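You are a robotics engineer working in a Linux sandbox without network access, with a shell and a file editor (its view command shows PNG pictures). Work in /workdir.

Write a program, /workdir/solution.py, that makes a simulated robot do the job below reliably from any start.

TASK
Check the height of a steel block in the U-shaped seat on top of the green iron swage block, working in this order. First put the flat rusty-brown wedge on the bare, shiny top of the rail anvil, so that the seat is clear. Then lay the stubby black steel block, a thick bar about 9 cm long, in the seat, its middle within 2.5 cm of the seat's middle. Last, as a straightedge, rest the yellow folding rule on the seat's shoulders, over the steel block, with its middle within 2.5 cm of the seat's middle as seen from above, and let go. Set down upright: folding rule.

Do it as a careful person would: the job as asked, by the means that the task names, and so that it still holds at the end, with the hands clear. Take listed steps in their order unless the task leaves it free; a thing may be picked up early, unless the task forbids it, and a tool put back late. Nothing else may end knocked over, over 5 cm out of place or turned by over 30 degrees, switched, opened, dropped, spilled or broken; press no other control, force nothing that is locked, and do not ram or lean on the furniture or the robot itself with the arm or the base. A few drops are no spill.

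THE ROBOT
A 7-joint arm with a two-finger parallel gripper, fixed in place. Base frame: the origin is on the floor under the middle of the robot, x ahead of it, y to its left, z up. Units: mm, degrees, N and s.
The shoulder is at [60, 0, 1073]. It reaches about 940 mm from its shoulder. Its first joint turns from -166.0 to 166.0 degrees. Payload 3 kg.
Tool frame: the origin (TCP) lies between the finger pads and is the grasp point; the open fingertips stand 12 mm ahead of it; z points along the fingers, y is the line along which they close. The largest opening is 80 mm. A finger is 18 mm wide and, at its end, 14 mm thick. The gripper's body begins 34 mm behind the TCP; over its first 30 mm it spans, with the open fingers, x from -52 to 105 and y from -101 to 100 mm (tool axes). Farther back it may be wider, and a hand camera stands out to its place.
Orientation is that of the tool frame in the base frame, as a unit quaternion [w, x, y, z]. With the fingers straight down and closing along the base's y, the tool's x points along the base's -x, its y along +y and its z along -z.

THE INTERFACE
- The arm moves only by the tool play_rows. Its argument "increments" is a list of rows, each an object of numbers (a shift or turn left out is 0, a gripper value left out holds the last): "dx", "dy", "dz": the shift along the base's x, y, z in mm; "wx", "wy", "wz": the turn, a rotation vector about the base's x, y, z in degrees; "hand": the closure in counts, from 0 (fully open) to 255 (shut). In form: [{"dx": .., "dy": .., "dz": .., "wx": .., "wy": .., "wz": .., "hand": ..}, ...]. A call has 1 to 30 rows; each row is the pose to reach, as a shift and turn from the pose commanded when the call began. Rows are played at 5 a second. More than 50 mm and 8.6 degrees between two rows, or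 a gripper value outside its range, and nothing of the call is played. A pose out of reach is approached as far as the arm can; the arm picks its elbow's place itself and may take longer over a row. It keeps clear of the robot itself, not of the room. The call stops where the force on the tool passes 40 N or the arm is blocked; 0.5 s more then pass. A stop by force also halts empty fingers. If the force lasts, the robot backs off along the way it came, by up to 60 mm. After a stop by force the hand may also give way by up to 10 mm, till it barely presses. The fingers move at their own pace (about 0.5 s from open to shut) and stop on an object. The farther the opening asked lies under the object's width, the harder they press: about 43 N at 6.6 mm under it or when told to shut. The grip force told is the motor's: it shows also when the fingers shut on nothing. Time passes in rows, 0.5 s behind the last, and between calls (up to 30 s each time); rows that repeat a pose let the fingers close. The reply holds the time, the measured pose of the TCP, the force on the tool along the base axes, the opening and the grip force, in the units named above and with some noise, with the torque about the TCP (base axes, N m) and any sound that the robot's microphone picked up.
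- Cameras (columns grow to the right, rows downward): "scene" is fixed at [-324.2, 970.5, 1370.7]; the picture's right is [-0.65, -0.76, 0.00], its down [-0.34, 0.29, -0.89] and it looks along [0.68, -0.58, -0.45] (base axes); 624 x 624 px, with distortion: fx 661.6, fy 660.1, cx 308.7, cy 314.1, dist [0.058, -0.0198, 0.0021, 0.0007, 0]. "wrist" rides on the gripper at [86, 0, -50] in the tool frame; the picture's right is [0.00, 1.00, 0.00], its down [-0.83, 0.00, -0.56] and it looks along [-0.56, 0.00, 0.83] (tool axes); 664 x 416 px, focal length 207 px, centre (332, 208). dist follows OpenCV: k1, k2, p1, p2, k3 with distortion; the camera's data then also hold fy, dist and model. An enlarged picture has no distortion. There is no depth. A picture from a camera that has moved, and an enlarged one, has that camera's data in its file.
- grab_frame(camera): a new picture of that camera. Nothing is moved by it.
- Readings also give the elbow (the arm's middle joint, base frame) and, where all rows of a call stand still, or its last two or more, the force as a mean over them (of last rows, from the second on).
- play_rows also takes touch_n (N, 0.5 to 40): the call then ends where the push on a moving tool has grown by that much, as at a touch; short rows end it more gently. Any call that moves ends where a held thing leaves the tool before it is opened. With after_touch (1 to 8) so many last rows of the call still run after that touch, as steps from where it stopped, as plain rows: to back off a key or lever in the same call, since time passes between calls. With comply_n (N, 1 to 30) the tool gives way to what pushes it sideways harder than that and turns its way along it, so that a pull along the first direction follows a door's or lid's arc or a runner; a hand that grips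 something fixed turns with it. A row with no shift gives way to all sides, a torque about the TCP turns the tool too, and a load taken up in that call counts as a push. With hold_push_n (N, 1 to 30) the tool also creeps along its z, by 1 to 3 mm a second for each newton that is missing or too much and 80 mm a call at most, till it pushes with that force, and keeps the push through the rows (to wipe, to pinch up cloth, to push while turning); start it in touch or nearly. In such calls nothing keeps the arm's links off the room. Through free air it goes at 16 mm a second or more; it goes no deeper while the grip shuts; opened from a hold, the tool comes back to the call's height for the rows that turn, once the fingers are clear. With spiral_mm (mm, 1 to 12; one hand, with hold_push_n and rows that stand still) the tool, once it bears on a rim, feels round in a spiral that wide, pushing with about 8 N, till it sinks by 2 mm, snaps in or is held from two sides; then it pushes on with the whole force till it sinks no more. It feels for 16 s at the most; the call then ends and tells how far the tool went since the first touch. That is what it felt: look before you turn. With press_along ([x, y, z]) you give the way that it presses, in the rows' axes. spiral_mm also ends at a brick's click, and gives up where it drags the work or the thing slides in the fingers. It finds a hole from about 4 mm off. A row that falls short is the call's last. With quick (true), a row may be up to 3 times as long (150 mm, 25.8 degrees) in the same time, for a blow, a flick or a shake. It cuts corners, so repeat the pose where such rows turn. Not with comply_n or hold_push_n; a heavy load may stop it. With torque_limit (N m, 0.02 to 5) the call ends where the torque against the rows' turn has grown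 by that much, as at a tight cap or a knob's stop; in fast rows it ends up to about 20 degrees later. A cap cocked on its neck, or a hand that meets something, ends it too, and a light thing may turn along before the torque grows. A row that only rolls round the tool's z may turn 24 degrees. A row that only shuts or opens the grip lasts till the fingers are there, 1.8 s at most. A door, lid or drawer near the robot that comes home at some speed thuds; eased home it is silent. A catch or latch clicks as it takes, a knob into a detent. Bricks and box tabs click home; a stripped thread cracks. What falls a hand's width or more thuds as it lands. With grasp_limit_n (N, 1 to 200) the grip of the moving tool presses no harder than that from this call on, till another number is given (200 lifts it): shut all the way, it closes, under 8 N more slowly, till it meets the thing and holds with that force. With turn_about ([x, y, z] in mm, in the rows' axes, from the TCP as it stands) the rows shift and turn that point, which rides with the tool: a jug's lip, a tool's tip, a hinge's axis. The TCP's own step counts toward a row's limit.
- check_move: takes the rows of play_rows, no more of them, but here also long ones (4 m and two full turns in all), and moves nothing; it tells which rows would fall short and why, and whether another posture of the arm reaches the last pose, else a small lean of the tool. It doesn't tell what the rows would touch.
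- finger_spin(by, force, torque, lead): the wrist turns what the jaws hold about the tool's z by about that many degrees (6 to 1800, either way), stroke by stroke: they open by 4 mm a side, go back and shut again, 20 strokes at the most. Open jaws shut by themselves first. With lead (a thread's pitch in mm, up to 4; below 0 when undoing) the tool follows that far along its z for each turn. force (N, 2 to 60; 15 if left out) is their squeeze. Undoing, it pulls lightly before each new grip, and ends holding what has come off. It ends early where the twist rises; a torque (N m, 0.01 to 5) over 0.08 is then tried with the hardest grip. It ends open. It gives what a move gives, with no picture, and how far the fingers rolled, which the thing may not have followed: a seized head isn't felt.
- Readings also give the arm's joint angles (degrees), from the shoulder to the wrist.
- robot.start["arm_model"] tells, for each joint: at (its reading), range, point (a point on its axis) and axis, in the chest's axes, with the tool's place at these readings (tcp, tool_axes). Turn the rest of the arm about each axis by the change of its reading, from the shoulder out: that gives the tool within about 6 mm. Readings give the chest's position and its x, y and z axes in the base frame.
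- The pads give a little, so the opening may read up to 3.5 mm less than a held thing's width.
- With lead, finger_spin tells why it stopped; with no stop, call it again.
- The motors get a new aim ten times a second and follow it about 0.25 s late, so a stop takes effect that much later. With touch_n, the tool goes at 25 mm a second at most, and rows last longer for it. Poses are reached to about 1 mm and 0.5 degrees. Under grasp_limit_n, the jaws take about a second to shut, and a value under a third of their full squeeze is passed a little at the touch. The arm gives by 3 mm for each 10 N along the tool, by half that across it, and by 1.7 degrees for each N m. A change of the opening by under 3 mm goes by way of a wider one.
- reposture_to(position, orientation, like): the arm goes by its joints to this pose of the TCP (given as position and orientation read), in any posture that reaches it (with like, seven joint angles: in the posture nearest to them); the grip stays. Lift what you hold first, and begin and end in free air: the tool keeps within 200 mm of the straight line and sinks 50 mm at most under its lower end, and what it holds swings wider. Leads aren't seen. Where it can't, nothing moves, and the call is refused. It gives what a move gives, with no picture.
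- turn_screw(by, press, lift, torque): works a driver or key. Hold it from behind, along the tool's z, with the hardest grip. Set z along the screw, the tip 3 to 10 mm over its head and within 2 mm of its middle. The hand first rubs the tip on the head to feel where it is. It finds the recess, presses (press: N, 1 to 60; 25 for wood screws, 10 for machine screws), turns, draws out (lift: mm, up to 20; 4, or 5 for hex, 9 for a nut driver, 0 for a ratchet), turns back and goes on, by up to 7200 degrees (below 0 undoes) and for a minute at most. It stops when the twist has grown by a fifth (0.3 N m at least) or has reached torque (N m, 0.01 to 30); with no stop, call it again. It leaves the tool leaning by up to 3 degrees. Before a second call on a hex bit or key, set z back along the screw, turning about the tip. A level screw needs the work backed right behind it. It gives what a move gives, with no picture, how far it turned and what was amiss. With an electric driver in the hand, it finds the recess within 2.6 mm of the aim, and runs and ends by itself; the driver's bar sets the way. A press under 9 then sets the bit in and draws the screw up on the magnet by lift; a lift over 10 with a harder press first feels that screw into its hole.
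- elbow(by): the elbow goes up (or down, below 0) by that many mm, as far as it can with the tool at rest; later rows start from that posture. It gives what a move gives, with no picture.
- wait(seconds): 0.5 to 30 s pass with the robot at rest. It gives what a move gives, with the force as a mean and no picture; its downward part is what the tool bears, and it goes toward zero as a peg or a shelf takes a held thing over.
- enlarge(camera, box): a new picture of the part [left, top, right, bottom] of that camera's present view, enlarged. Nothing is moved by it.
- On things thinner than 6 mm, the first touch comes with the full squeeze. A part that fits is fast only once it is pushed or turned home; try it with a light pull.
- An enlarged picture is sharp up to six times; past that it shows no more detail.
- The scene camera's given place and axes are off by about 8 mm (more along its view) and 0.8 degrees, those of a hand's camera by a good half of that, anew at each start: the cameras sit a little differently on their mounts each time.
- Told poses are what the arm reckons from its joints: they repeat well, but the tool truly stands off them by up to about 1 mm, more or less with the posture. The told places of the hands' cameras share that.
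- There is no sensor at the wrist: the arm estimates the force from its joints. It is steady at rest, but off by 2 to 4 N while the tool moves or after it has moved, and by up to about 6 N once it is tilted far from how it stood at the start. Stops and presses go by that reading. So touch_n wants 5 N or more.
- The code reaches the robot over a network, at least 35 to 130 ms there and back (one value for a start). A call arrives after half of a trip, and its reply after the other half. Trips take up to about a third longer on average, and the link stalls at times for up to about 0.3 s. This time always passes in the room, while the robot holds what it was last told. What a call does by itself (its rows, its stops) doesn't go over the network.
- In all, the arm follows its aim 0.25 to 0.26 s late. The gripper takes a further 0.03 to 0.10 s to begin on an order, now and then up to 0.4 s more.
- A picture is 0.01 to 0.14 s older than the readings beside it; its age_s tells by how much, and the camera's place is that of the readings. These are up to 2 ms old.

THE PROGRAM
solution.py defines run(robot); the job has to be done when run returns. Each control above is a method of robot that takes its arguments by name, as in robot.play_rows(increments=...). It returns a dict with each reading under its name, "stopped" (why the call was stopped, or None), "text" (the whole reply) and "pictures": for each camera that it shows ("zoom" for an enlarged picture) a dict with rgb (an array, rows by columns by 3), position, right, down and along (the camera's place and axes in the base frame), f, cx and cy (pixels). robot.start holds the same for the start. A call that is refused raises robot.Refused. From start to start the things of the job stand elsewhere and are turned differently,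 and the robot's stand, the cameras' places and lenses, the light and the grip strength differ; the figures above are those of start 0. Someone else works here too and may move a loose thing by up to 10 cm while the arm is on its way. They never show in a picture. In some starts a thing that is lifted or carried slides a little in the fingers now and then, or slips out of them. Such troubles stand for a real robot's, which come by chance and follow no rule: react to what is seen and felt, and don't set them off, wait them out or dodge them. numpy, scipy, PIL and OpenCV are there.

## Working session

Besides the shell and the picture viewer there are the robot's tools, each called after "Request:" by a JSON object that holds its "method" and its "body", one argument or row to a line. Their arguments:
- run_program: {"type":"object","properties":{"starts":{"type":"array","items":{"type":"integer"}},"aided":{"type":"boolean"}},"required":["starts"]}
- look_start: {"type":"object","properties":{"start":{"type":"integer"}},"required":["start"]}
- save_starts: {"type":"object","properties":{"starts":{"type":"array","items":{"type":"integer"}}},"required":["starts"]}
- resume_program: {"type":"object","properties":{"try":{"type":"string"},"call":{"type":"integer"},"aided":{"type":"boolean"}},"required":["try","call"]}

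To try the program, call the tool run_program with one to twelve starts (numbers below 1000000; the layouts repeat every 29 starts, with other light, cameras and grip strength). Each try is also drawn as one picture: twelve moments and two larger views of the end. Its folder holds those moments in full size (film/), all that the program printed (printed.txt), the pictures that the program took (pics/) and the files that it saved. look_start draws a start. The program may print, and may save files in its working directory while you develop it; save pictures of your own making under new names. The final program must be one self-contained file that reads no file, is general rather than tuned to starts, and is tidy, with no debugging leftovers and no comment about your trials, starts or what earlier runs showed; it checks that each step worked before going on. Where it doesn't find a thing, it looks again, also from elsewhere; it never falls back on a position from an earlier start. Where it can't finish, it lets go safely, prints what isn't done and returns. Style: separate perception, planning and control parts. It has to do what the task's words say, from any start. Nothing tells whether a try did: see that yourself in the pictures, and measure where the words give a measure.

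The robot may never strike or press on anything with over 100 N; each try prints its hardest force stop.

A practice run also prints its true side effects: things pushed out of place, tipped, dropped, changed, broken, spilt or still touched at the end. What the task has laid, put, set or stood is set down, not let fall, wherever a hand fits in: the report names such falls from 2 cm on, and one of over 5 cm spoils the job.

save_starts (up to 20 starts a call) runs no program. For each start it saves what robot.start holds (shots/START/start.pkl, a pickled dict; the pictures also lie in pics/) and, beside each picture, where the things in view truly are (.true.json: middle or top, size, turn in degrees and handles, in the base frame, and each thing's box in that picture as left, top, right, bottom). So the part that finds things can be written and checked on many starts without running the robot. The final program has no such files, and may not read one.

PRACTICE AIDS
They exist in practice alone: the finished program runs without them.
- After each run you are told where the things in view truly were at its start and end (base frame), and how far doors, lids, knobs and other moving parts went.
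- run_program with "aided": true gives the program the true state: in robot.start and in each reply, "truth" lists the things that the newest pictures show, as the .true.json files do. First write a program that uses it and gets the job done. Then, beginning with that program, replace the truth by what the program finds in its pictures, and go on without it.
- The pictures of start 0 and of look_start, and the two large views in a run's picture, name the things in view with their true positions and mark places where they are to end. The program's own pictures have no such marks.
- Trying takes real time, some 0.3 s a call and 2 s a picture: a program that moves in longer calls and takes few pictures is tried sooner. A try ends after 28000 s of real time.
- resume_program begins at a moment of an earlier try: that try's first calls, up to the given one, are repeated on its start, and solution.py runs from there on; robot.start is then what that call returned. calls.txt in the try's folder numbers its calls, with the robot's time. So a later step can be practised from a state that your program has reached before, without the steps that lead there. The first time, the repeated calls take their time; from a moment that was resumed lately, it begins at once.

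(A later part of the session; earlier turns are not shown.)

Request:
{"method": "run_program", "body": {
  "starts": [119,131,31,46,101,125,120,145,148,152,157,161],
  "aided": true
}}

```text
start 119: the program ran to its end; ended at 500 s after 350 calls; force stops 1, the hardest at 40 N; side effects: none; picture: runs/021_start119/film.png
truly, at the start (base frame, mm): rusty wedge middle [410.0, -346.0, 1019.0], turned 45.0 degrees; anvil face top [629.0, -341.0, 845.0], turned 2.0 degrees; stubby steel bar middle [436.0, -583.0, 718.0], turned 45.0 degrees; swage groove top [409.0, -347.0, 985.0], turned 2.0 degrees; folding rule middle [191.0, -827.0, 722.0], turned 45.0 degrees; swage block middle [388.0, -347.0, 931.0], turned 2.0 degrees
truly, at the end (base frame, mm): rusty wedge middle [627.0, -339.0, 849.0], turned 2.0 degrees; anvil face top [629.0, -341.0, 845.0], turned 2.0 degrees; stubby steel bar middle [409.0, -333.0, 997.0], turned 92.0 degrees; swage groove top [409.0, -347.0, 985.0], turned 2.0 degrees; folding rule middle [404.0, -346.0, 1032.0], turned 2.0 degrees; swage block middle [388.0, -347.0, 930.0], turned 2.0 degrees
truly, parts that move: chain link turns from 0 (shut) to 80 (open) degrees: 2 at the start, 0 to 2 on the way, 2 at the end; chain link turns from 0 (shut) to 80 (open) degrees: 2.5 at the start, 2.5 to 2.5 on the way, 2.5 at the end; chain link turns from 0 (shut) to 80 (open) degrees: 2 at the start, 2 to 2 on the way, 2 at the end; chain link turns from 0 (shut) to 80 (open) degrees: -5 at the start, -5 to -5 on the way, -5 at the end; chain link turns from 0 (shut) to 80 (open) degrees: 1.7 at the start, 1.7 to 1.7 on the way, 1.7 at the end; chain link turns from 0 (shut) to 80 (open) degrees: 2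 at the start, 2 to 2 on the way, 2 at the end; chain link turns from 0 (shut) to 80 (open) degrees: -1 at the start, -1 to -1 on the way, -1 at the end; chain link turns from 0 (shut) to 80 (open) degrees: -0.8 at the start, -0.8 to -0.8 on the way, -0.8 at the end

start 131: the program ran to its end; ended at 393 s after 252 calls; force stops 0; side effects: none; picture: runs/021_start131/film.png
truly, at the start (base frame, mm): rusty wedge middle [382.0, 445.0, 1019.0], turned 135.0 degrees; anvil face top [376.0, 665.0, 845.0], turned 92.0 degrees; stubby steel bar middle [618.0, 471.0, 718.0], turned 135.0 degrees; swage groove top [382.0, 445.0, 985.0], turned 92.0 degrees; folding rule middle [863.0, 226.0, 722.0], turned 135.0 degrees; swage block middle [383.0, 424.0, 931.0], turned 92.0 degrees
truly, at the end (base frame, mm): rusty wedge middle [375.0, 663.0, 849.0], turned -88.0 degrees; anvil face top [376.0, 665.0, 845.0], turned 92.0 degrees; stubby steel bar middle [399.0, 445.0, 997.0], turned -178.0 degrees; swage groove top [382.0, 445.0, 985.0], turned 92.0 degrees; folding rule middle [381.0, 440.0, 1032.0], turned 92.0 degrees; swage block middle [383.0, 424.0, 930.0], turned 92.0 degrees
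truly, parts that move: chain link turns from 0 (shut) to 80 (open) degrees: -1 at the start, -3.7 to 2 on the way, 0 at the end; chain link turns from 0 (shut) to 80 (open) degrees: -6.9 at the start, -6.9 to -6.9 on the way, -6.9 at the end; chain link turns from 0 (shut) to 80 (open) degrees: 5.3 at the start, 5.3 to 5.3 on the way, 5.3 at the end; chain link turns from 0 (shut) to 80 (open) degrees: -1 at the start, -1 to -1 on the way, -1 at the end; chain link turns from 0 (shut) to 80 (open) degrees: 2 at the start, 2 to 2 on the way, 2 at the end; chain link turns from 0 (shut) to 80 (open) degrees: 0 at the start, 0 to 0 on the way, 0 at the end; chain link turns from 0 (shut) to 80 (open) degrees: -3.7 at the start, -3.7 to -3.7 on the way, -3.7 at the end; chain link turns from 0 (shut) to 80 (open) degrees: 1.7 at the start, 1.7 to 1.7 on the way, 1.7 at the end

start 31: the program ran to its end; ended at 142 s after 97 calls; force stops 0; side effects: none; picture: runs/021_start31/film.png
truly, at the start (base frame, mm): rusty wedge middle [382.0, 374.0, 1019.0], turned 135.0 degrees; anvil face top [376.0, 594.0, 845.0], turned 92.0 degrees; stubby steel bar middle [618.0, 400.0, 718.0], turned 135.0 degrees; swage groove top [382.0, 374.0, 985.0], turned 92.0 degrees; folding rule middle [863.0, 156.0, 722.0], turned 135.0 degrees; swage block middle [383.0, 353.0, 931.0], turned 92.0 degrees
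truly, at the end (base frame, mm): rusty wedge middle [362.0, 372.0, 989.0], turned -178.0 degrees; anvil face top [376.0, 594.0, 845.0], turned 92.0 degrees; stubby steel bar middle [618.0, 400.0, 718.0], turned 135.0 degrees; swage groove top [382.0, 374.0, 985.0], turned 92.0 degrees; folding rule middle [863.0, 156.0, 722.0], turned 135.0 degrees; swage block middle [383.0, 353.0, 931.0], turned 92.0 degrees
truly, parts that move: chain link turns from 0 (shut) to 80 (open) degrees: 0 at the start, 0 to 0 on the way, 0 at the end; chain link turns from 0 (shut) to 80 (open) degrees: -3.7 at the start, -3.7 to -3.7 on the way, -3.7 at the end; chain link turns from 0 (shut) to 80 (open) degrees: 2 at the start, 2 to 2 on the way, 2 at the end; chain link turns from 0 (shut) to 80 (open) degrees: -6.9 at the start, -6.9 to -6.9 on the way, -6.9 at the end; chain link turns from 0 (shut) to 80 (open) degrees: 5.3 at the start, 5.3 to 5.3 on the way, 5.3 at the end; chain link turns from 0 (shut) to 80 (open) degrees: -1 at the start, -1 to -1 on the way, -1 at the end; chain link turns from 0 (shut) to 80 (open) degrees: 1.7 at the start, 1.7 to 1.7 on the way, 1.7 at the end; chain link turns from 0 (shut) to 80 (open) degrees: 2.5 at the start, 2.5 to 2.5 on the way, 2.5 at the end

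start 46: the program ran to its end; ended at 262 s after 168 calls; force stops 0; side effects: none; picture: runs/021_start46/film.png
truly, at the start (base frame, mm): rusty wedge middle [311.0, 445.0, 1019.0], turned 135.0 degrees; anvil face top [306.0, 665.0, 845.0], turned 92.0 degrees; stubby steel bar middle [547.0, 471.0, 718.0], turned 135.0 degrees; swage groove top [311.0, 445.0, 985.0], turned 92.0 degrees; folding rule middle [792.0, 226.0, 722.0], turned 135.0 degrees; swage block middle [312.0, 424.0, 931.0], turned 92.0 degrees
truly, at the end (base frame, mm): rusty wedge middle [304.0, 663.0, 849.0], turned -88.0 degrees; anvil face top [306.0, 665.0, 845.0], turned 92.0 degrees; stubby steel bar middle [299.0, 444.0, 997.0], turned 2.0 degrees; swage groove top [311.0, 445.0, 985.0], turned 92.0 degrees; folding rule middle [312.0, 442.0, 1032.0], turned -88.0 degrees; swage block middle [312.0, 424.0, 930.0], turned 92.0 degrees
truly, parts that move: chain link turns from 0 (shut) to 80 (open) degrees: 0 at the start, 0 to 0 on the way, 0 at the end; chain link turns from 0 (shut) to 80 (open) degrees: -3.7 at the start, -3.7 to -3.7 on the way, -3.7 at the end; chain link turns from 0 (shut) to 80 (open) degrees: 2 at the start, 2 to 2 on the way, 2 at the end; chain link turns from 0 (shut) to 80 (open) degrees: -6.9 at the start, -6.9 to -6.9 on the way, -6.9 at the end; chain link turns from 0 (shut) to 80 (open) degrees: 5.3 at the start, 5.3 to 5.3 on the way, 5.3 at the end; chain link turns from 0 (shut) to 80 (open) degrees: -1 at the start, -1 to -1 on the way, -1 at the end; chain link turns from 0 (shut) to 80 (open) degrees: 2.5 at the start, 2.5 to 2.5 on the way, 2.5 at the end; chain link turns from 0 (shut) to 80 (open) degrees: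 -5 at the start, -5 to -5 on the way, -5 at the end

start 101: the program ran to its end; ended at 245 s after 198 calls; force stops 0; side effects: rusty wedge on the floor; rusty wedge was dropped, not set down; picture: runs/021_start101/film.png
truly, at the start (base frame, mm): rusty wedge middle [585.0, 195.0, 1019.0], turned 90.0 degrees; anvil face top [736.0, 354.0, 845.0], turned 47.0 degrees; stubby steel bar middle [770.0, 46.0, 718.0], turned 90.0 degrees; swage groove top [584.0, 195.0, 985.0], turned 47.0 degrees; folding rule middle [770.0, -300.0, 722.0], turned 90.0 degrees; swage block middle [570.0, 179.0, 931.0], turned 47.0 degrees
truly, at the end (base frame, mm): anvil face top [736.0, 354.0, 845.0], turned 47.0 degrees; stubby steel bar middle [770.0, 46.0, 718.0], turned 90.0 degrees; swage groove top [584.0, 195.0, 985.0], turned 47.0 degrees; folding rule middle [770.0, -300.0, 722.0], turned 90.0 degrees; swage block middle [570.0, 179.0, 931.0], turned 47.0 degrees
truly, parts that move: chain link turns from 0 (shut) to 80 (open) degrees: 2 at the start, 2 to 2 on the way, 2 at the end; chain link turns from 0 (shut) to 80 (open) degrees: -6.9 at the start, -6.9 to -6.9 on the way, -6.9 at the end; chain link turns from 0 (shut) to 80 (open) degrees: 5.3 at the start, 5.3 to 5.3 on the way, 5.3 at the end; chain link turns from 0 (shut) to 80 (open) degrees: -1 at the start, -1 to -1 on the way, -1 at the end; chain link turns from 0 (shut) to 80 (open) degrees: 1.7 at the start, 1.7 to 1.7 on the way, 1.7 at the end; chain link turns from 0 (shut) to 80 (open) degrees: 0 at the start, 0 to 0 on the way, 0 at the end; chain link turns from 0 (shut) to 80 (open) degrees: -3.7 at the start, -3.7 to -3.7 on the way, -3.7 at the end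; chain link turns from 0 (shut) to 80 (open) degrees: 2.5 at the start, 2.5 to 2.5 on the way, 2.5 at the end

start 125: the program ran to its end; ended at 444 s after 299 calls; force stops 0; side effects: none; picture: runs/021_start125/film.png
truly, at the start (base frame, mm): rusty wedge middle [480.0, -205.0, 1019.0], turned 45.0 degrees; anvil face top [700.0, -200.0, 845.0], turned 2.0 degrees; stubby steel bar middle [506.0, -441.0, 718.0], turned 45.0 degrees; swage groove top [480.0, -205.0, 985.0], turned 2.0 degrees; folding rule middle [261.0, -686.0, 722.0], turned 45.0 degrees; swage block middle [459.0, -206.0, 931.0], turned 2.0 degrees
truly, at the end (base frame, mm): rusty wedge middle [696.0, -197.0, 849.0], turned -178.0 degrees; anvil face top [700.0, -200.0, 845.0], turned 2.0 degrees; stubby steel bar middle [480.0, -207.0, 997.0], turned 92.0 degrees; swage groove top [480.0, -205.0, 985.0], turned 2.0 degrees; folding rule middle [488.0, -195.0, 1032.0], turned 175.0 degrees; swage block middle [459.0, -206.0, 930.0], turned 2.0 degrees
truly, parts that move: chain link turns from 0 (shut) to 80 (open) degrees: 2 at the start, 0 to 2 on the way, 0 at the end; chain link turns from 0 (shut) to 80 (open) degrees: 2 at the start, 2 to 2 on the way, 2 at the end; chain link turns from 0 (shut) to 80 (open) degrees: 2.5 at the start, 2.5 to 2.5 on the way, 2.5 at the end; chain link turns from 0 (shut) to 80 (open) degrees: 1.7 at the start, 1.7 to 1.7 on the way, 1.7 at the end; chain link turns from 0 (shut) to 80 (open) degrees: -5 at the start, -5 to -5 on the way, -5 at the end; chain link turns from 0 (shut) to 80 (open) degrees: 2 at the start, 2 to 2 on the way, 2 at the end; chain link turns from 0 (shut) to 80 (open) degrees: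 -1 at the start, -1 to -1 on the way, -1 at the end; chain link turns from 0 (shut) to 80 (open) degrees: -0.8 at the start, -0.8 to -0.8 on the way, -0.8 at the end

start 120: the program ran to its end; ended at 328 s after 201 calls; force stops 0; side effects: none; picture: runs/021_start120/film.png
truly, at the start (base frame, mm): rusty wedge middle [311.0, 445.0, 1019.0], turned 135.0 degrees; anvil face top [306.0, 665.0, 845.0], turned 92.0 degrees; stubby steel bar middle [547.0, 471.0, 718.0], turned 135.0 degrees; swage groove top [311.0, 445.0, 985.0], turned 92.0 degrees; folding rule middle [792.0, 226.0, 722.0], turned 135.0 degrees; swage block middle [312.0, 424.0, 931.0], turned 92.0 degrees
truly, at the end (base frame, mm): rusty wedge middle [304.0, 661.0, 849.0], turned -88.0 degrees; anvil face top [306.0, 665.0, 845.0], turned 92.0 degrees; stubby steel bar middle [324.0, 445.0, 997.0], turned 2.0 degrees; swage groove top [311.0, 445.0, 985.0], turned 92.0 degrees; folding rule middle [312.0, 443.0, 1032.0], turned -88.0 degrees; swage block middle [312.0, 424.0, 930.0], turned 92.0 degrees
truly, parts that move: chain link turns from 0 (shut) to 80 (open) degrees: 2 at the start, 2 to 2 on the way, 2 at the end; chain link turns from 0 (shut) to 80 (open) degrees: -6.9 at the start, -6.9 to -6.9 on the way, -6.9 at the end; chain link turns from 0 (shut) to 80 (open) degrees: 5.3 at the start, 5.3 to 5.3 on the way, 5.3 at the end; chain link turns from 0 (shut) to 80 (open) degrees: -1 at the start, -1 to -1 on the way, -1 at the end; chain link turns from 0 (shut) to 80 (open) degrees: 2 at the start, 0 to 2 on the way, 0 at the end; chain link turns from 0 (shut) to 80 (open) degrees: 0 at the start, 0 to 0 on the way, 0 at the end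; chain link turns from 0 (shut) to 80 (open) degrees: -3.7 at the start, -3.7 to -3.7 on the way, -3.7 at the end; chain link turns from 0 (shut) to 80 (open) degrees: 2.5 at the start, 2.5 to 2.5 on the way, 2.5 at the end

start 145: the program ran to its end; ended at 271 s after 180 calls; force stops 0; side effects: none; picture: runs/021_start145/film.png
truly, at the start (base frame, mm): rusty wedge middle [240.0, 516.0, 1019.0], turned 135.0 degrees; anvil face top [235.0, 735.0, 845.0], turned 92.0 degrees; stubby steel bar middle [477.0, 542.0, 718.0], turned 135.0 degrees; folding rule middle [721.0, 297.0, 722.0], turned 135.0 degrees; swage block middle [241.0, 494.0, 931.0], turned 92.0 degrees
truly, at the end (base frame, mm): rusty wedge middle [235.0, 733.0, 849.0], turned -89.0 degrees; anvil face top [235.0, 735.0, 845.0], turned 92.0 degrees; stubby steel bar middle [253.0, 516.0, 997.0], turned -178.0 degrees; swage groove top [241.0, 515.0, 985.0], turned 92.0 degrees; folding rule middle [241.0, 514.0, 1032.0], turned -88.0 degrees; swage block middle [241.0, 494.0, 930.0], turned 92.0 degrees
truly, parts that move: chain link turns from 0 (shut) to 80 (open) degrees: 2 at the start, 2 to 2 on the way, 2 at the end; chain link turns from 0 (shut) to 80 (open) degrees: 2 at the start, 2 to 2 on the way, 2 at the end; chain link turns from 0 (shut) to 80 (open) degrees: -1 at the start, -1 to -1 on the way, -1 at the end; chain link turns from 0 (shut) to 80 (open) degrees: 5.3 at the start, 5.3 to 5.3 on the way, 5.3 at the end; chain link turns from 0 (shut) to 80 (open) degrees: -6.9 at the start, -6.9 to -6.9 on the way, -6.9 at the end; chain link turns from 0 (shut) to 80 (open) degrees: 2.5 at the start, 2.5 to 2.5 on the way, 2.5 at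 the end; chain link turns from 0 (shut) to 80 (open) degrees: -5 at the start, -5 to -5 on the way, -5 at the end; chain link turns from 0 (shut) to 80 (open) degrees: 1.7 at the start, 1.7 to 1.7 on the way, 1.7 at the end

start 148: the program ran to its end; ended at 446 s after 322 calls; force stops 0; side effects: none; picture: runs/021_start148/film.png
truly, at the start (base frame, mm): rusty wedge middle [410.0, -346.0, 1019.0], turned 45.0 degrees; anvil face top [629.0, -341.0, 845.0], turned 2.0 degrees; stubby steel bar middle [436.0, -583.0, 718.0], turned 45.0 degrees; swage groove top [409.0, -347.0, 985.0], turned 2.0 degrees; folding rule middle [191.0, -827.0, 722.0], turned 45.0 degrees; swage block middle [388.0, -347.0, 931.0], turned 2.0 degrees
truly, at the end (base frame, mm): rusty wedge middle [630.0, -337.0, 849.0], turned 2.0 degrees; anvil face top [629.0, -341.0, 845.0], turned 2.0 degrees; stubby steel bar middle [410.0, -358.0, 997.0], turned 93.0 degrees; swage groove top [409.0, -347.0, 985.0], turned 2.0 degrees; folding rule middle [406.0, -346.0, 1032.0], turned 2.0 degrees; swage block middle [388.0, -347.0, 930.0], turned 2.0 degrees
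truly, parts that move: chain link turns from 0 (shut) to 80 (open) degrees: 2.5 at the start, 2.5 to 2.5 on the way, 2.5 at the end; chain link turns from 0 (shut) to 80 (open) degrees: 1.7 at the start, 1.7 to 1.7 on the way, 1.7 at the end; chain link turns from 0 (shut) to 80 (open) degrees: 2 at the start, 2 to 2 on the way, 2 at the end; chain link turns from 0 (shut) to 80 (open) degrees: -1 at the start, -1 to -1 on the way, -1 at the end; chain link turns from 0 (shut) to 80 (open) degrees: -0.8 at the start, -0.8 to -0.8 on the way, -0.8 at the end; chain link turns from 0 (shut) to 80 (open) degrees: -3.7 at the start, -3.7 to -3.7 on the way, -3.7 at the end; chain link turns from 0 (shut) to 80 (open) degrees: 5.3 at the start, 5.3 to 5.3 on the way, 5.3 at the end; chain link turns from 0 (shut) to 80 (open) degrees: 0 at the start, 0 to 0 on the way, 0 at the end

start 152: the program ran to its end; ended at 248 s after 166 calls; force stops 0; side effects: none; picture: runs/021_start152/film.png
truly, at the start (base frame, mm): rusty wedge middle [346.0, 480.0, 1019.0], turned 135.0 degrees; anvil face top [341.0, 700.0, 845.0], turned 92.0 degrees; stubby steel bar middle [583.0, 506.0, 718.0], turned 135.0 degrees; swage groove top [347.0, 480.0, 985.0], turned 92.0 degrees; folding rule middle [827.0, 262.0, 722.0], turned 135.0 degrees; swage block middle [347.0, 459.0, 931.0], turned 92.0 degrees
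truly, at the end (base frame, mm): rusty wedge middle [339.0, 700.0, 849.0], turned -88.0 degrees; anvil face top [341.0, 700.0, 845.0], turned 92.0 degrees; stubby steel bar middle [360.0, 481.0, 997.0], turned -178.0 degrees; swage groove top [347.0, 480.0, 985.0], turned 92.0 degrees; folding rule middle [347.0, 476.0, 1032.0], turned 92.0 degrees; swage block middle [347.0, 459.0, 930.0], turned 92.0 degrees
truly, parts that move: chain link turns from 0 (shut) to 80 (open) degrees: 2 at the start, 2 to 2 on the way, 2 at the end; chain link turns from 0 (shut) to 80 (open) degrees: -1 at the start, -1 to -1 on the way, -1 at the end; chain link turns from 0 (shut) to 80 (open) degrees: 5.3 at the start, 5.3 to 5.3 on the way, 5.3 at the end; chain link turns from 0 (shut) to 80 (open) degrees: -6.9 at the start, -6.9 to -6.9 on the way, -6.9 at the end; chain link turns from 0 (shut) to 80 (open) degrees: 2 at the start, 2 to 2 on the way, 2 at the end; chain link turns from 0 (shut) to 80 (open) degrees: 0 at the start, 0 to 0 on the way, 0 at the end; chain link turns from 0 (shut) to 80 (open) degrees: -3.7 at the start, -3.7 to -3.7 on the way, -3.7 at the end; chain link turns from 0 (shut) to 80 (open) degrees: 2.5 at the start, 2.5 to 2.5 on the way, 2.5 at the end

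start 157: the program ran to its end; ended at 328 s after 211 calls; force stops 0; side effects: none; picture: runs/021_start157/film.png
truly, at the start (base frame, mm): rusty wedge middle [485.0, 45.0, 1019.0], turned 90.0 degrees; anvil face top [636.0, 204.0, 845.0], turned 47.0 degrees; stubby steel bar middle [670.0, -104.0, 718.0], turned 90.0 degrees; swage groove top [485.0, 45.0, 985.0], turned 47.0 degrees; folding rule middle [670.0, -450.0, 722.0], turned 90.0 degrees; swage block middle [470.0, 29.0, 931.0], turned 47.0 degrees
truly, at the end (base frame, mm): rusty wedge middle [634.0, 205.0, 847.0], turned 47.0 degrees; anvil face top [636.0, 204.0, 845.0], turned 47.0 degrees; stubby steel bar middle [494.0, 35.0, 997.0], turned 137.0 degrees; swage groove top [485.0, 45.0, 985.0], turned 47.0 degrees; folding rule middle [483.0, 43.0, 1032.0], turned -133.0 degrees; swage block middle [470.0, 29.0, 930.0], turned 47.0 degrees
truly, parts that move: chain link turns from 0 (shut) to 80 (open) degrees: -1 at the start, -1 to 2 on the way, 2 at the end; chain link turns from 0 (shut) to 80 (open) degrees: 2 at the start, 2 to 2 on the way, 2 at the end; chain link turns from 0 (shut) to 80 (open) degrees: -1 at the start, -1 to -1 on the way, -1 at the end; chain link turns from 0 (shut) to 80 (open) degrees: 5.3 at the start, 5.3 to 5.3 on the way, 5.3 at the end; chain link turns from 0 (shut) to 80 (open) degrees: -6.9 at the start, -6.9 to -6.9 on the way, -6.9 at the end; chain link turns from 0 (shut) to 80 (open) degrees: 0 at the start, 0 to 0 on the way, 0 at the end; chain link turns from 0 (shut) to 80 (open) degrees: -3.7 at the start, -3.7 to -3.7 on the way, -3.7 at the end; chain link turns from 0 (shut) to 80 (open) degrees: 1.7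 at the start, 1.7 to 1.7 on the way, 1.7 at the end

start 161: the program ran to its end; ended at 271 s after 166 calls; force stops 0; side effects: none; picture: runs/021_start161/film.png
truly, at the start (base frame, mm): rusty wedge middle [485.0, 45.0, 1019.0], turned 90.0 degrees; anvil face top [636.0, 204.0, 845.0], turned 47.0 degrees; stubby steel bar middle [670.0, -104.0, 718.0], turned 90.0 degrees; swage groove top [485.0, 44.0, 985.0], turned 47.0 degrees; folding rule middle [670.0, -450.0, 722.0], turned 90.0 degrees; swage block middle [470.0, 29.0, 931.0], turned 47.0 degrees
truly, at the end (base frame, mm): rusty wedge middle [634.0, 204.0, 849.0], turned 46.0 degrees; anvil face top [636.0, 204.0, 845.0], turned 47.0 degrees; stubby steel bar middle [494.0, 36.0, 997.0], turned 137.0 degrees; folding rule middle [483.0, 43.0, 1032.0], turned -133.0 degrees; swage block middle [470.0, 29.0, 930.0], turned 47.0 degrees
truly, parts that move: chain link turns from 0 (shut) to 80 (open) degrees: 0 at the start, 0 to 0 on the way, 0 at the end; chain link turns from 0 (shut) to 80 (open) degrees: -3.7 at the start, -3.7 to -3.7 on the way, -3.7 at the end; chain link turns from 0 (shut) to 80 (open) degrees: 2 at the start, 2 to 2 on the way, 2 at the end; chain link turns from 0 (shut) to 80 (open) degrees: 2 at the start, 2 to 2 on the way, 2 at the end; chain link turns from 0 (shut) to 80 (open) degrees: -1 at the start, -1 to -1 on the way, -1 at the end; chain link turns from 0 (shut) to 80 (open) degrees: 5.3 at the start, 5.3 to 5.3 on the way, 5.3 at the end; chain link turns from 0 (shut) to 80 (open) degrees: -6.9 at the start, -6.9 to -6.9 on the way, -6.9 at the end; chain link turns from 0 (shut) to 80 (open) degrees: 1.7 at the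 start, 1.7 to 1.7 on the way, 1.7 at the end
```

```bash
cd /workdir && cat dev/z_spy.py dev/ev.sh; cat dev/p1d_thing.py
```

```text
# ---- dev overlay
import pickle, builtins, time, traceback
def LOGP(*a): builtins.print(*a,file=open("log.txt","a"))
np.set_printoptions(suppress=True,precision=1,linewidth=200)
NAME={'wedge':'rusty wedge','steel block':'stubby steel bar','folding rule':'folding rule'}
class Spy:
    def __init__(s,r): s.r=r; s.start=r.start; s.Refused=r.Refused; s.T={}; s.LOG=[]; s.tag=''; s.upd(r.start); s.n=0; s.t=0
    def upd(s,o):
        t=o.get('truth',[]); t=t['things'] if isinstance(t,dict) else t
        s.T.update({x['name']:x for x in t})
    def __getattr__(s,n):
        def f(**k):
            try: o=getattr(s.r,n)(**k)
            except s.Refused as e: LOGP('  REFUSED',n,str(e)[:150],k.get('position'),np.round(k.get('like',[]))); raise
            s.upd(o); s.n+=1; s.t=o.get('time_s',s.t)
            if n=='enlarge':
                P=dict(o['pictures']['zoom']); P['rgb']=cv2.imencode('.png',P['rgb'])[1]; a=s.job.hand.arm; c=s.job.hand.camera
                s.LOG.append(dict(tag=s.tag,n=s.n,pic=P,tool=(a.pose.position,a.pose.axes),truth=dict(s.T),width=a.opening,err=(c.error.position,c.error.axes),cast=c.cast))
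            else:
                heard=[l for l in o['text'].split('\n') if 'heard' in l]
                if o.get('stopped') or heard: LOGP('  stop',s.n,s.tag,str(o['stopped'])[11:40],local(np.array(o['position'])),*heard)
            return o
        return f
def perr(thing,pose):
    t=SPY.T.get(NAME[thing.name])
    if not t or pose is None: return ''
    F=Pose(np.array(t['centre']),level_axes(heading(t['yaw'])))
    return 'err',np.r_[F.to_inner(pose.position),(bearing(pose.axes[:,0])-t['yaw']+90)%180-90,np.degrees(np.arcsin(pose.axes[2,:2]))],'tilt',t['tilt']
def local(p): 
    w=SPY.job.workplace; return w.block.pose.to_inner(p).round() if w else p
def wrap(owner,name,after=None,tag=None):
    f=globals()[name] if owner is None else getattr(owner,name)
    def g(*a,**k):
        old=SPY.tag
        if tag: SPY.tag=tag(*a)
        n=SPY.n
        try: r=f(*a,**k)
        finally: SPY.tag=old
        if after: LOGP(n,SPY.n,int(SPY.t),name,*after(r,*a))
        return r
    if owner is None: globals()[name]=g
    else: setattr(owner,name,g)
wrap(None,'locate',lambda r,v,t,*g:(t.name,'%.2f'%r[1],*((local(r[0].position),*perr(t,r[0])) if r[0] else ())))
wrap(None,'confirm',lambda r,v,t,p:(t.name,len(v),'%.2f'%agreement(v,t,r or p,0.6),*(perr(t,r) if r else ('NO',*perr(t,p)))))
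wrap(None,'scale_outward',lambda r,v,p:(r.axes[:,2].round(1),[round(1000*print_contrast(w,p if p.to_inner(w.eye.position)[2]>0 else p@Pose(np.zeros(3),turn(X*180)))) for w in v]))
wrap(Job,'measure_workplace',lambda r,j,p:(r,)+((j.workplace.seat,round(j.workplace.bench,1),local(j.workplace.anvil),j.hand.camera.error.position) if r else ()),lambda *a:'workplace')
wrap(Job,'inspect',None,lambda j,t,*a:'inspect:'+t.name)
wrap(Job,'search',None,lambda j,t,*a:'find:'+t.name)
wrap(Job,'review',None,lambda *a:'review')
wrap(Job,'attempt',None,lambda j,s:'pick:'+s.thing.name)
wrap(Hand,'overlook',None,lambda *a:'sweep')
wrap(Hand,'take',lambda r,h,g,t:(r,g.thing.name,'held',(h.grip or g).held.position,'lean',int(np.degrees(np.arccos(min(1,-h.arm.pose.axes[2,2])))),'open',g.opening,'w',h.arm.opening,h.arm.squeeze,'q',h.arm.joints.round().astype(int),'room',h.planner.kinematics.clearance(h.arm.joints[None],h.planner.solids[:3]+h.planner.solids[4:]+h.planner.clutter).round()))
def slide(h):
    t=SPY.T.get(NAME[h.grip.thing.name]); P=h.arm.pose@h.grip.held
    return 'slide',(np.array(t['centre'])-P.position)@P.axes,'tilt',t['tilt']
wrap(Hand,'carry',lambda r,h,*a:(local(r.position),'q',h.arm.joints.round().astype(int),*slide(h)),lambda *a:'carry')
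wrap(Hand,'set_down',None,lambda *a:'set')
wrap(Planner,'carrying',lambda r,*a:(len(r[0]) if r else 'SWING',))
_ji=Job.__init__
def _init(s,r): _ji(s,r); SPY.job=s
Job.__init__=_init
_run=run
def print(*a):
    import sys
    LOGP('>>',SPY.n,*a)
    if sys.exc_info()[1] and not isinstance(sys.exc_info()[1],(Trouble,Mishap)): LOGP(traceback.format_exc())
def run(robot):
    global SPY
    SPY=Spy(robot)
    try: _run(SPY)
    except Exception: LOGP(traceback.format_exc())
    pickle.dump(SPY.LOG,open('log.pkl','wb'))
    w=SPY.job.workplace
    if w: LOGP('END',*[x for k in NAME.values() if k in SPY.T for x in (k[:6],local(np.array(SPY.T[k]['centre'])),round((SPY.T[k]['yaw']-bearing(w.block.pose.axes[:,0]))%180),SPY.T[k]['tilt'])])
#!/bin/sh
# events of a batch
for d in /workdir/runs/$1_*; do echo "== ${d##*/}"; grep -h "^>>\|left t\|thud\|REFUSED\|Traceback\|Error" $d/log.txt | grep -v "Done\.\|Not done" | cut -c1-${2:-130}; done
class Thing:
    """A long, convex thing: x runs along it and z points up when it is upright."""

    def __init__(self, name, size, weight, shade, corners=None):
        self.name, self.size, self.weight, self.shade = name, np.array(size, float), weight, shade
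        self.round = corners is not None
        self.corners = corners if self.round else np.array([*product((-0.5, 0.5), repeat=3)]) * size
        hull = ConvexHull(self.corners)
        self.faces = hull.equations
        self.flat = np.abs(self.faces[:, 0]) >= (0.99 if self.round else 0)
        points, tangents, between = [], [], []
        for face, (triangle, neighbours) in enumerate(zip(hull.simplices, hull.neighbors)):
            for opposite, neighbour in enumerate(neighbours):
                if face < neighbour and self.faces[face, :3] @ self.faces[neighbour, :3] < 0.999:
                    start, end = self.corners[np.delete(triangle, opposite)]
                    spacing = self.size[0] / 24 if abs(end - start)[0] > 30 else 2.5
                    count = max(1, round(np.linalg.norm(end - start) / spacing))
                    points += [start + (end - start) * (i + 0.5) / count for i in range(count)]
                    tangents += [unit(end - start)] * count
                    between += [(face, neighbour)] * count
        self.points, self.tangents, self.between = map(np.array, (points, tangents, between))

    def edges_seen(self, eye):
        """Which points on its edges show as a line from a place in its axes; which as outline."""
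        facing = (self.faces[:, :3] @ eye + self.faces[:, 3] > 0)[self.between]
        outline = facing.sum(1) == 1
        return outline | (facing & self.flat[self.between]).any(1), outline

    def lowest(self, pose):
        return pose.to_outer(self.corners)[:, 2].min()


def barrel(rings):
    """The corners of a round bar, from the radius at some places along it."""
    return np.array([x * X + radius * np.roll(heading(angle), 1)
                     for x, radius in rings for angle in range(0, 360, 30)])


WEDGE = Thing("wedge", (100, 18, 6), 0.9, rustiness)
BAR = Thing("steel block", (92, 26, 26), 3.8, blackness,
            barrel([(-46, 11.3), (-40, 12.8), (40, 12.8), (46, 11.3)]))
RULE = Thing("folding rule", (235, 16.5, 34), 1.0, yellowness)


def likely_poses(views, thing, target, radius, levels, count=6):
    """Poses in which the thing's outline and colour, lying on one of the levels, match best."""
    cell = max(1.0, radius / 130)
    grid = Grid(Pose(target, np.eye(3)), (2 * radius + thing.size[0],) * 2, cell)
    images = [view.softened(target, cell) for view in views]
    found = []
    for level, roll in product(levels, (0, 90) if thing is RULE else (0,)):
        width, height = thing.size[[2, 1]] if roll else thing.size[1:]
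        plans = [view.top_view(grid, level + height * (0.5 if thing.round else 1), image)
                 for view, image in zip(views, images)]
        features = np.mean([plan_features(plan, thing.shade) for plan in plans], axis=0)
        for yaw in np.arange(0, 180, 500 / thing.size[0]):
            for score, column, row in rectangles(features, yaw, thing.size[0] / cell, width / cell):
                axes = level_axes(heading(yaw)) @ turn(X * roll)
                found.append((score, Pose(grid.points(column, row, level + height / 2), axes)))
    poses = []
    for _, pose in sorted(found, key=lambda item: -item[0]):
        if len(poses) < count and all(np.linalg.norm(pose.position - other.position) > 8
                                      for other in poses):
            poses.append(pose)
    return poses


def plan_features(plan, shade):
    """For each cell the strength of an edge, as a vector at twice its angle, and the colour."""
    dx, dy = (cv2.Sobel(np.sqrt(plan), -1, *order, scale=1 / 4) for order in ((1, 0), (0, 1)))
    scale = (dx ** 2 + dy ** 2).sum(2) + 1
    return np.nan_to_num(np.dstack([(dx ** 2 - dy ** 2).sum(2) / scale,
                                    2 * (dx * dy).sum(2) / scale, shade(plan)]))


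def rectangles(features, yaw, length, width):
    """Score, column and row of the two best places for a rectangle that is turned by yaw."""
    size = features.shape[:2]
    rotation = cv2.getRotationMatrix2D((size[0] // 2, size[0] // 2), yaw, 1)
    turned = cv2.warpAffine(features, rotation, size)
    across = turned[..., :2] @ heading(2 * yaw)[:2].astype(np.float32)

    def pair(values, box, axis, apart):
        mean = cv2.blur(values, tuple(max(1, int(side)) | 1 for side in box))
        return [np.roll(mean, round(side * apart / 2), axis) for side in (-1, 1)]

    sides = pair(cv2.dilate(np.maximum(-across, 0), np.ones((3, 1))), (length, 1), 0, width)
    ends = pair(cv2.dilate(np.maximum(across, 0), np.ones((1, 3))), (1, width * 0.7), 1, length)
    colour = np.ascontiguousarray(turned[..., 2])
    inside = np.minimum(*pair(colour, (length * 0.45, width * 0.6), 1, length / 2))
    beyond = np.maximum(*pair(colour, (length * 0.1, width * 0.6), 1, length * 1.2))
    score = (inside * (1 - 0.6 * beyond) * np.sqrt(np.abs(sides[0] * sides[1]))
             * np.sqrt(np.abs((ends[0] + 0.1) * (ends[1] + 0.1))))
    for _ in range(2):
        _, best, _, place = cv2.minMaxLoc(score)
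        cv2.circle(score, place, int(width), 0, -1)
        yield best, *(cv2.invertAffineTransform(rotation) @ (*place, 1))


def edge_evidence(view, thing, pose, spread):
    """Looks across the thing's edges, as a view would see them, for steps of colour.

    Gives the edge points in view, their normals as pixels for a mm, the distances that were
    tried along these, and how clear a step lies at each."""
    seen, outline = thing.edges_seen(pose.to_inner(view.eye.position))
    points = pose.to_outer(thing.points)
    pixels = view.project(points)
    seen &= (pixels > 3).all(1) & (pixels < np.array(view.image.shape[1::-1]) - 4).all(1)
    tangents = unit(view.project(points + thing.tangents @ pose.axes.T) - pixels + 1e-9)[seen]
    points, pixels = points[seen], pixels[seen]
    normals = tangents[:, ::-1] * [1, -1]
    normals *= np.sign((normals * (pixels - view.project(pose.position))).sum(1, keepdims=True))
    scale = view.focal / view.eye.to_inner(points)[:, 2:]
    distances = np.linspace(-3, 3, 25) * spread
    if not seen.any():
        return seen, normals, distances, np.zeros((0, len(distances)))
    reach = np.maximum(1.2, scale * spread / 4)

    def colours(shift):
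        places = pixels[:, None] + (scale * distances + shift)[..., None] * normals[:, None]
        return np.mean([view.sample(places + slide * (reach * tangents)[:, None])
                        for slide in (-1.5, -0.5, 0.5, 1.5)], axis=0)

    step = np.nan_to_num(((colours(reach) ** 0.5 - colours(-reach) ** 0.5) ** 2).sum(2))
    crest = step >= ndimage.maximum_filter1d(step, 5, axis=1)
    crest[:, [0, -1]] = False
    margin = reach + scale * thing.size[1] / 5
    own = 0.35 + 0.65 * np.nan_to_num(thing.shade(colours(-margin)))
    if thing is RULE:
        own *= 1 - 0.85 * outline[seen, None] * np.nan_to_num(thing.shade(colours(margin)))
    return seen, normals * scale, distances, crest * own * step / (step + 0.6)


def fit_outline(views, thing, pose, freedom, spreads=(4, 3, 2, 1.5, 1, 0.7, 0.7)):
    """Moves a pose until the thing's edges lie on those in the views.

    The freedom tells how far it may be off: along and about the level axes of its length."""
    total = np.zeros(6)
    frame = level_axes(pose.axes[:, 0])

    def moved(step):
        return pose.stepped(np.r_[frame @ step[:3], frame @ step[3:]])

    for spread in np.repeat(spreads, 2):
        rows, wanted = [np.diag(1 / np.array(freedom, float))], [-total / freedom]
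        nudges = [moved(step) for step in np.eye(6) * 0.1]
        for view in views:
            seen, normals, distances, clarity = edge_evidence(view, thing, pose, spread)
            weights = clarity * np.exp(-0.5 * (distances / spread) ** 2)
            offsets = weights @ distances / (weights.sum(1) + 1e-6)
            trust = 0.4 / spread * np.sqrt(weights.sum(1) / (weights.sum(1) + 0.3))
            pixels = view.project(pose.to_outer(thing.points[seen]))
            moves = [view.project(nudged.to_outer(thing.points[seen])) - pixels
                     for nudged in nudges]
            slopes = 10 * (np.array(moves) * normals).sum(2) / (normals ** 2).sum(1)
            rows.append(slopes.T * trust[:, None])
            wanted.append(offsets * trust)
        step = np.linalg.lstsq(np.vstack(rows), np.concatenate(wanted), rcond=None)[0]
        pose, total = moved(step), total + step
    return pose


def agreement(views, thing, pose, unseen=0.2):
    """From 0 to 1, how well the views show the thing's sides, ends and colour in that pose."""
    along = np.arange(-thing.size[0] / 2 - 11, thing.size[0] / 2 + 12, 2.0)
    beyond = np.abs(along) - thing.size[0] / 2
    sideways = unit(np.cross(UP, pose.axes[:, 0]))
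    middle = pose.position + along[:, None] * pose.axes[:, 0]
    strip = middle[:, None] + np.linspace(-5, 5, 7)[:, None] * sideways
    colour, sides, ends = [], ([], []), ([], [])
    for view in views:
        colours = view.sample(view.project(strip))
        profile = np.sqrt(colours).mean(1)
        inner = (beyond < -4) & np.isfinite(profile[:, 0])
        if inner.sum() < 10:
            continue
        colour.append(thing.shade(colours[inner]).mean())
        roughness = np.median(((profile[inner][2:] - profile[inner][:-2]) ** 2).sum(1))
        spread = max(0.7, 0.8 * view.eye.to_inner(pose.position)[2] / view.focal)
        seen, _, distances, clarity = edge_evidence(view, thing, pose, spread)
        clear = (clarity * np.exp(-0.5 * (distances / spread / 1.3) ** 2)).max(1)
        points, at_end = thing.points[seen], np.abs(thing.tangents[seen, 0]) < 0.5
        for sign, side, end in zip((-1, 1), sides, ends):
            side.extend(clear[~at_end & (sign * points @ (sideways @ pose.axes) > 0)])
            within, without = (profile[(sign * along > 0) & (np.abs(beyond - offset) < 5)].mean(0)
                               for offset in (-8, 8))
            contrast = ((within - without) ** 2).sum()
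            if np.isfinite(contrast):
                distinct = contrast / (contrast + 4 * roughness + 0.1)
                end.extend(clear[at_end & (sign * points[:, 0] > 0)] * distinct)
    outline = [np.mean(part) if part else unseen for part in sides + ends]
    return np.mean(colour) ** 0.5 * np.prod(outline) ** 0.25 if colour else 0.0


def locate(views, thing, guesses, bench):
    """The pose near one of the guesses that the views agree with best, and that agreement."""
    if not guesses:
        return None, 0.0
    freedom = (15, 15, 10, 0.1, 0.1, 10)
    level = [fit_outline(views, thing, guess, freedom) for guess in guesses]
    level += [fit_outline(views, thing, pose.shifted(side * np.cross(UP, pose.axes[:, 0])), freedom,
                          (2, 1.5, 1, 0.7)) for pose in level[:2] for side in (-4, 4)]
    freedom = (15, 15, 10, 0.1 if thing.round else 15, 15, 15)
    poses = level + [fit_outline(views, thing, guess, freedom) for guess in guesses]
    scores = [agreement(views, thing, pose) - 0.06 * (index >= len(level))
              - 0.03 * max(0, bench - thing.lowest(pose) - 5) for index, pose in enumerate(poses)]
    return poses[int(np.argmax(scores))], max(scores)


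def confirm(views, thing, pose):
    """A known pose, set right sideways, if the views still show the thing in it, else None."""
    seen = fit_outline(views, thing, pose, (0.1, 10, 0.1, 0.1, 0.1, 5), (3, 2, 1, 0.7))
    there = agreement(views, thing, seen, unseen=0.6) > 0.2
    return seen if there and np.abs(pose.step_to(seen)).max() < 6 else None


def print_contrast(view, pose):
    """How strongly the rule's narrow face on the side of its z axis is patterned along it."""
    along, across = np.meshgrid(np.arange(-100, 100, 0.5), np.arange(-5, 5.1, 0.5))
    face = pose.to_outer(np.dstack([along, across, np.full_like(along, RULE.size[2] / 2)]))
    light = np.log(view.sample(view.project(face))[..., :2].mean(-1) + 10)
    detail = np.abs(ndimage.gaussian_filter(light, (3, 2)) - ndimage.gaussian_filter(light, (3, 8)))
    return np.median(np.nan_to_num(detail).mean(0))


def scale_outward(views, pose):
    """The rule's pose with its z axis through the face that bears the scale."""
    over = Pose(np.zeros(3), turn(X * 180))
    if pose.to_inner(np.mean([view.eye.position for view in views], axis=0))[2] < 0:
        pose = pose @ over
    return pose if max(print_contrast(view, pose) for view in views) > 0.012 else pose @ over


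def bench_height(points, highest):
    """The height of the largest level surface under a limit, or None."""
    heights, counts = np.unique(points[points[:, 2] < highest, 2], return_counts=True)
    if not len(counts) or counts.max() < 1000:
        return None
    return points[np.abs(points[:, 2] - heights[counts.argmax()]) < 4, 2].mean()
```

```bash
cd /workdir && dev/ev.sh 021 170; echo; cut -c1-220 runs/021_start31/log.txt; echo; cut -c1-220 runs/021_start101/log.txt | head -30
```

```text
== 021_start101
  stop 70 carry row 14: the held thing left t [53. -3. 61.] heard: thud, thud, thud
>> 70 The wedge: it slipped out of the fingers.
>> 198 Stopped: the wedge wasn't found.
== 021_start119
>> 104 The steel block: it slipped out of the fingers.
  stop 138 carry row 9: the held thing left th [  20. -238. -200.]
>> 138 The steel block: it slipped out of the fingers.
  stop 172 carry row 9: the held thing left th [  19. -239. -199.]
>> 172 The steel block: it slipped out of the fingers.
  stop 219 carry row 20: the held thing left t [ 12. -89.  69.] heard: thud
>> 219 The steel block: it slipped out of the fingers.
== 021_start120
  stop 106 carry row 26: the held thing left t [  30. -230.  -86.] heard: thud
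>> 106 The steel block: it slipped out of the fingers.
== 021_start125
  stop 106 carry row 7: the held thing left th [  13. -244. -202.]
>> 106 The steel block: it slipped out of the fingers.
  stop 139 carry row 5: the held thing left th [   8. -268. -244.]
>> 139 The steel block: it slipped out of the fingers.
  stop 211 carry row 7: the held thing left th [-165. -410. -196.]
>> 211 The folding rule: it slipped out of the fingers.
== 021_start131
  stop 106 carry row 19: the held thing left t [  24. -200.   71.] heard: thud
>> 106 The steel block: it slipped out of the fingers.
  stop 139 carry row 5: the held thing left th [  41. -239. -241.]
>> 139 The steel block: it slipped out of the fingers.
>> 168 The steel block: it no longer lies where it was seen.
== 021_start145
== 021_start148
>> 100 The steel block: it no longer lies where it was seen.
  stop 137 carry row 8: the held thing left th [ -17. -237. -201.]
>> 137 The steel block: it slipped out of the fingers.
  stop 235 carry row 8: the held thing left th [ -49. -305. -157.]
>> 235 The folding rule: it slipped out of the fingers.
== 021_start152
== 021_start157
  stop 69 carry row 16: the held thing left t [171.  -2. -15.]
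>> 69 The wedge: it slipped out of the fingers.
== 021_start161
== 021_start31
  stop 68 carry row 5: the held thing left th [-1. -2. 60.]
>> 68 The wedge: it slipped out of the fingers.
>> 96 Stopped: the arm can't bring it to its place.
== 021_start46

10 47 56 measure_workplace True [382.3 374.  985.4] 707.1 [ 218.   -0. -140.] [-1.4  1.2 -0.4]
57 57 66 locate wedge 0.65 [ 1. -0. 36.] err [ 0.  -1.   2.2 -0.5 -0.   0. ] tilt 2
62 62 77 confirm wedge 1 0.56 err [ 0.  -1.   2.2  0.1 -0.   0. ] tilt 2
62 67 86 take True wedge held [2.  0.4 4.7] lean 9 open 32.0 w 16.9 9.3 q [ 43  -6   3 133  13  54  83] room [41.]
67 67 86 carrying 29
  stop 68 carry row 5: the held thing left th [-1. -2. 60.]
>> 68 The wedge: it slipped out of the fingers.
79 79 99 locate wedge 0.70 [-2. 19.  5.] err [-0.9  0.6  1.1 -1.1  0.  -0. ] tilt 11
84 84 116 confirm wedge 1 0.47 err [-0.9  0.3  1.1 -0.2  0.  -0. ] tilt 11
84 89 125 take True wedge held [37.6  0.1  1.2] lean 0 open 32.0 w 16.9 19.9 q [  54  -10    1  142    0   47 -129] room [20.]
89 89 125 carrying SWING
91 91 129 carrying 9
91 93 133 carry [-2. 57.  6.] q [  52  -13    2  140    1   53 -128] slide [-1.2  0.8 -1. ] tilt 10
  stop 94 set row 15: the force on the tool [-2. 56.  4.]
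>> 96 Stopped: the arm can't bring it to its place.
>> 97 Not done: put the wedge on the rail anvil; lay the steel block in the seat; rest the folding rule upright on the seat's shoulders.
END rusty  [-1. 20.  4.] 90 9 stubby [  18. -236. -267.] 43 0 foldin [-234. -473. -263.] 43 0

10 48 53 measure_workplace True [584.3 193.9 984.8] 706.1 [ 217.    0. -140.] [ 1.8 -2.5 -0.8]
58 58 63 locate wedge 0.55 [ 1. -0. 34.] err [-0.2 -0.5  0.   0.7 -0.  -0. ] tilt 2
63 63 75 confirm wedge 1 0.61 err [-0.2 -0.6 -0.   0.5 -0.  -0. ] tilt 2
  stop 66 pick:wedge row 3: the force on the tool  [-3. -4. 41.]
63 68 85 take True wedge held [-6.4 -0.1  6.9] lean 0 open 32.0 w 16.6 10.7 q [ 18   4   2 120   0  55 -70] room [45.]
68 68 85 carrying 26
  stop 70 carry row 14: the held thing left t [53. -3. 61.] heard: thud, thud, thud
>> 70 The wedge: it slipped out of the fingers.
81 81 101 locate wedge 0.10 [124.  42.   1.] err [ 123.5 -547.2  935.4   -1.2    0.     0. ] tilt 81
90 90 111 locate wedge 0.28 [ 203.  -65. -260.] err [ 184.1 -664.4  674.7  -11.2    0.     0. ] tilt 81
103 103 122 locate wedge 0.30 [  80.  -64. -260.] err [  63.5 -644.5  674.5   -9.3    0.     0. ] tilt 81
103 103 122 locate wedge 0.19 [ 258.   63. -271.] err [ 259.1 -547.2  663.4  -17.     0.     0. ] tilt 81
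113 113 135 locate wedge 0.08 [-41. -45.  33.] err [ -53.3 -606.8  968.    -4.4    0.    -0. ] tilt 81
122 122 145 locate wedge 0.21 [ 233.  -38. -138.] err [ 218.6 -643.   796.6   -7.2   -0.     0. ] tilt 81
131 131 156 locate wedge 0.27 [-163.   17. -267.] err [-164.8 -526.9  667.4   84.4   -0.     0. ] tilt 81
140 140 168 locate wedge 0.20 [-180.   30. -280.] err [-178.8 -511.1  654.8   79.5   -0.    -0. ] tilt 81
149 149 181 locate wedge 0.27 [ 202.  -61. -273.] err [ 184.3 -661.1  662.1  -12.5   -0.     0. ] tilt 81
162 162 193 locate wedge 0.17 [ 276.  -63. -273.] err [ 257.1 -674.6  661.5    6.1    0.     0. ] tilt 81
162 162 193 locate wedge 0.23 [ 279.  -40. -269.] err [ 263.3 -652.1  665.9   24.     0.     0. ] tilt 81
171 171 206 locate wedge 0.24 [ 276.   53. -277.] err [ 275.  -559.9  658.1  -23.6   -0.     0. ] tilt 81
180 180 219 locate wedge 0.21 [-153.   20. -273.] err [-153.8 -525.7  661.5   81.4    0.    -0. ] tilt 81
189 189 232 locate wedge 0.17 [  -3.  174. -278.] err [  18.4 -396.2  656.4   77.    -0.     0. ] tilt 81
198 198 245 locate wedge 0.08 [-114. -683. -271.] err [ -225.5 -1226.1   663.7    32.4     0.     -0. ] tilt 81
>> 198 Stopped: the wedge wasn't found.
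>> 198 Not done: put the wedge on the rail anvil; lay the steel block in the seat; rest the folding rule upright on the seat's shoulders.
END rusty  [ -83.  563. -935.] 9 81 stubby [  18. -237. -267.] 43 0 foldin [-235. -473. -263.] 43 0
```

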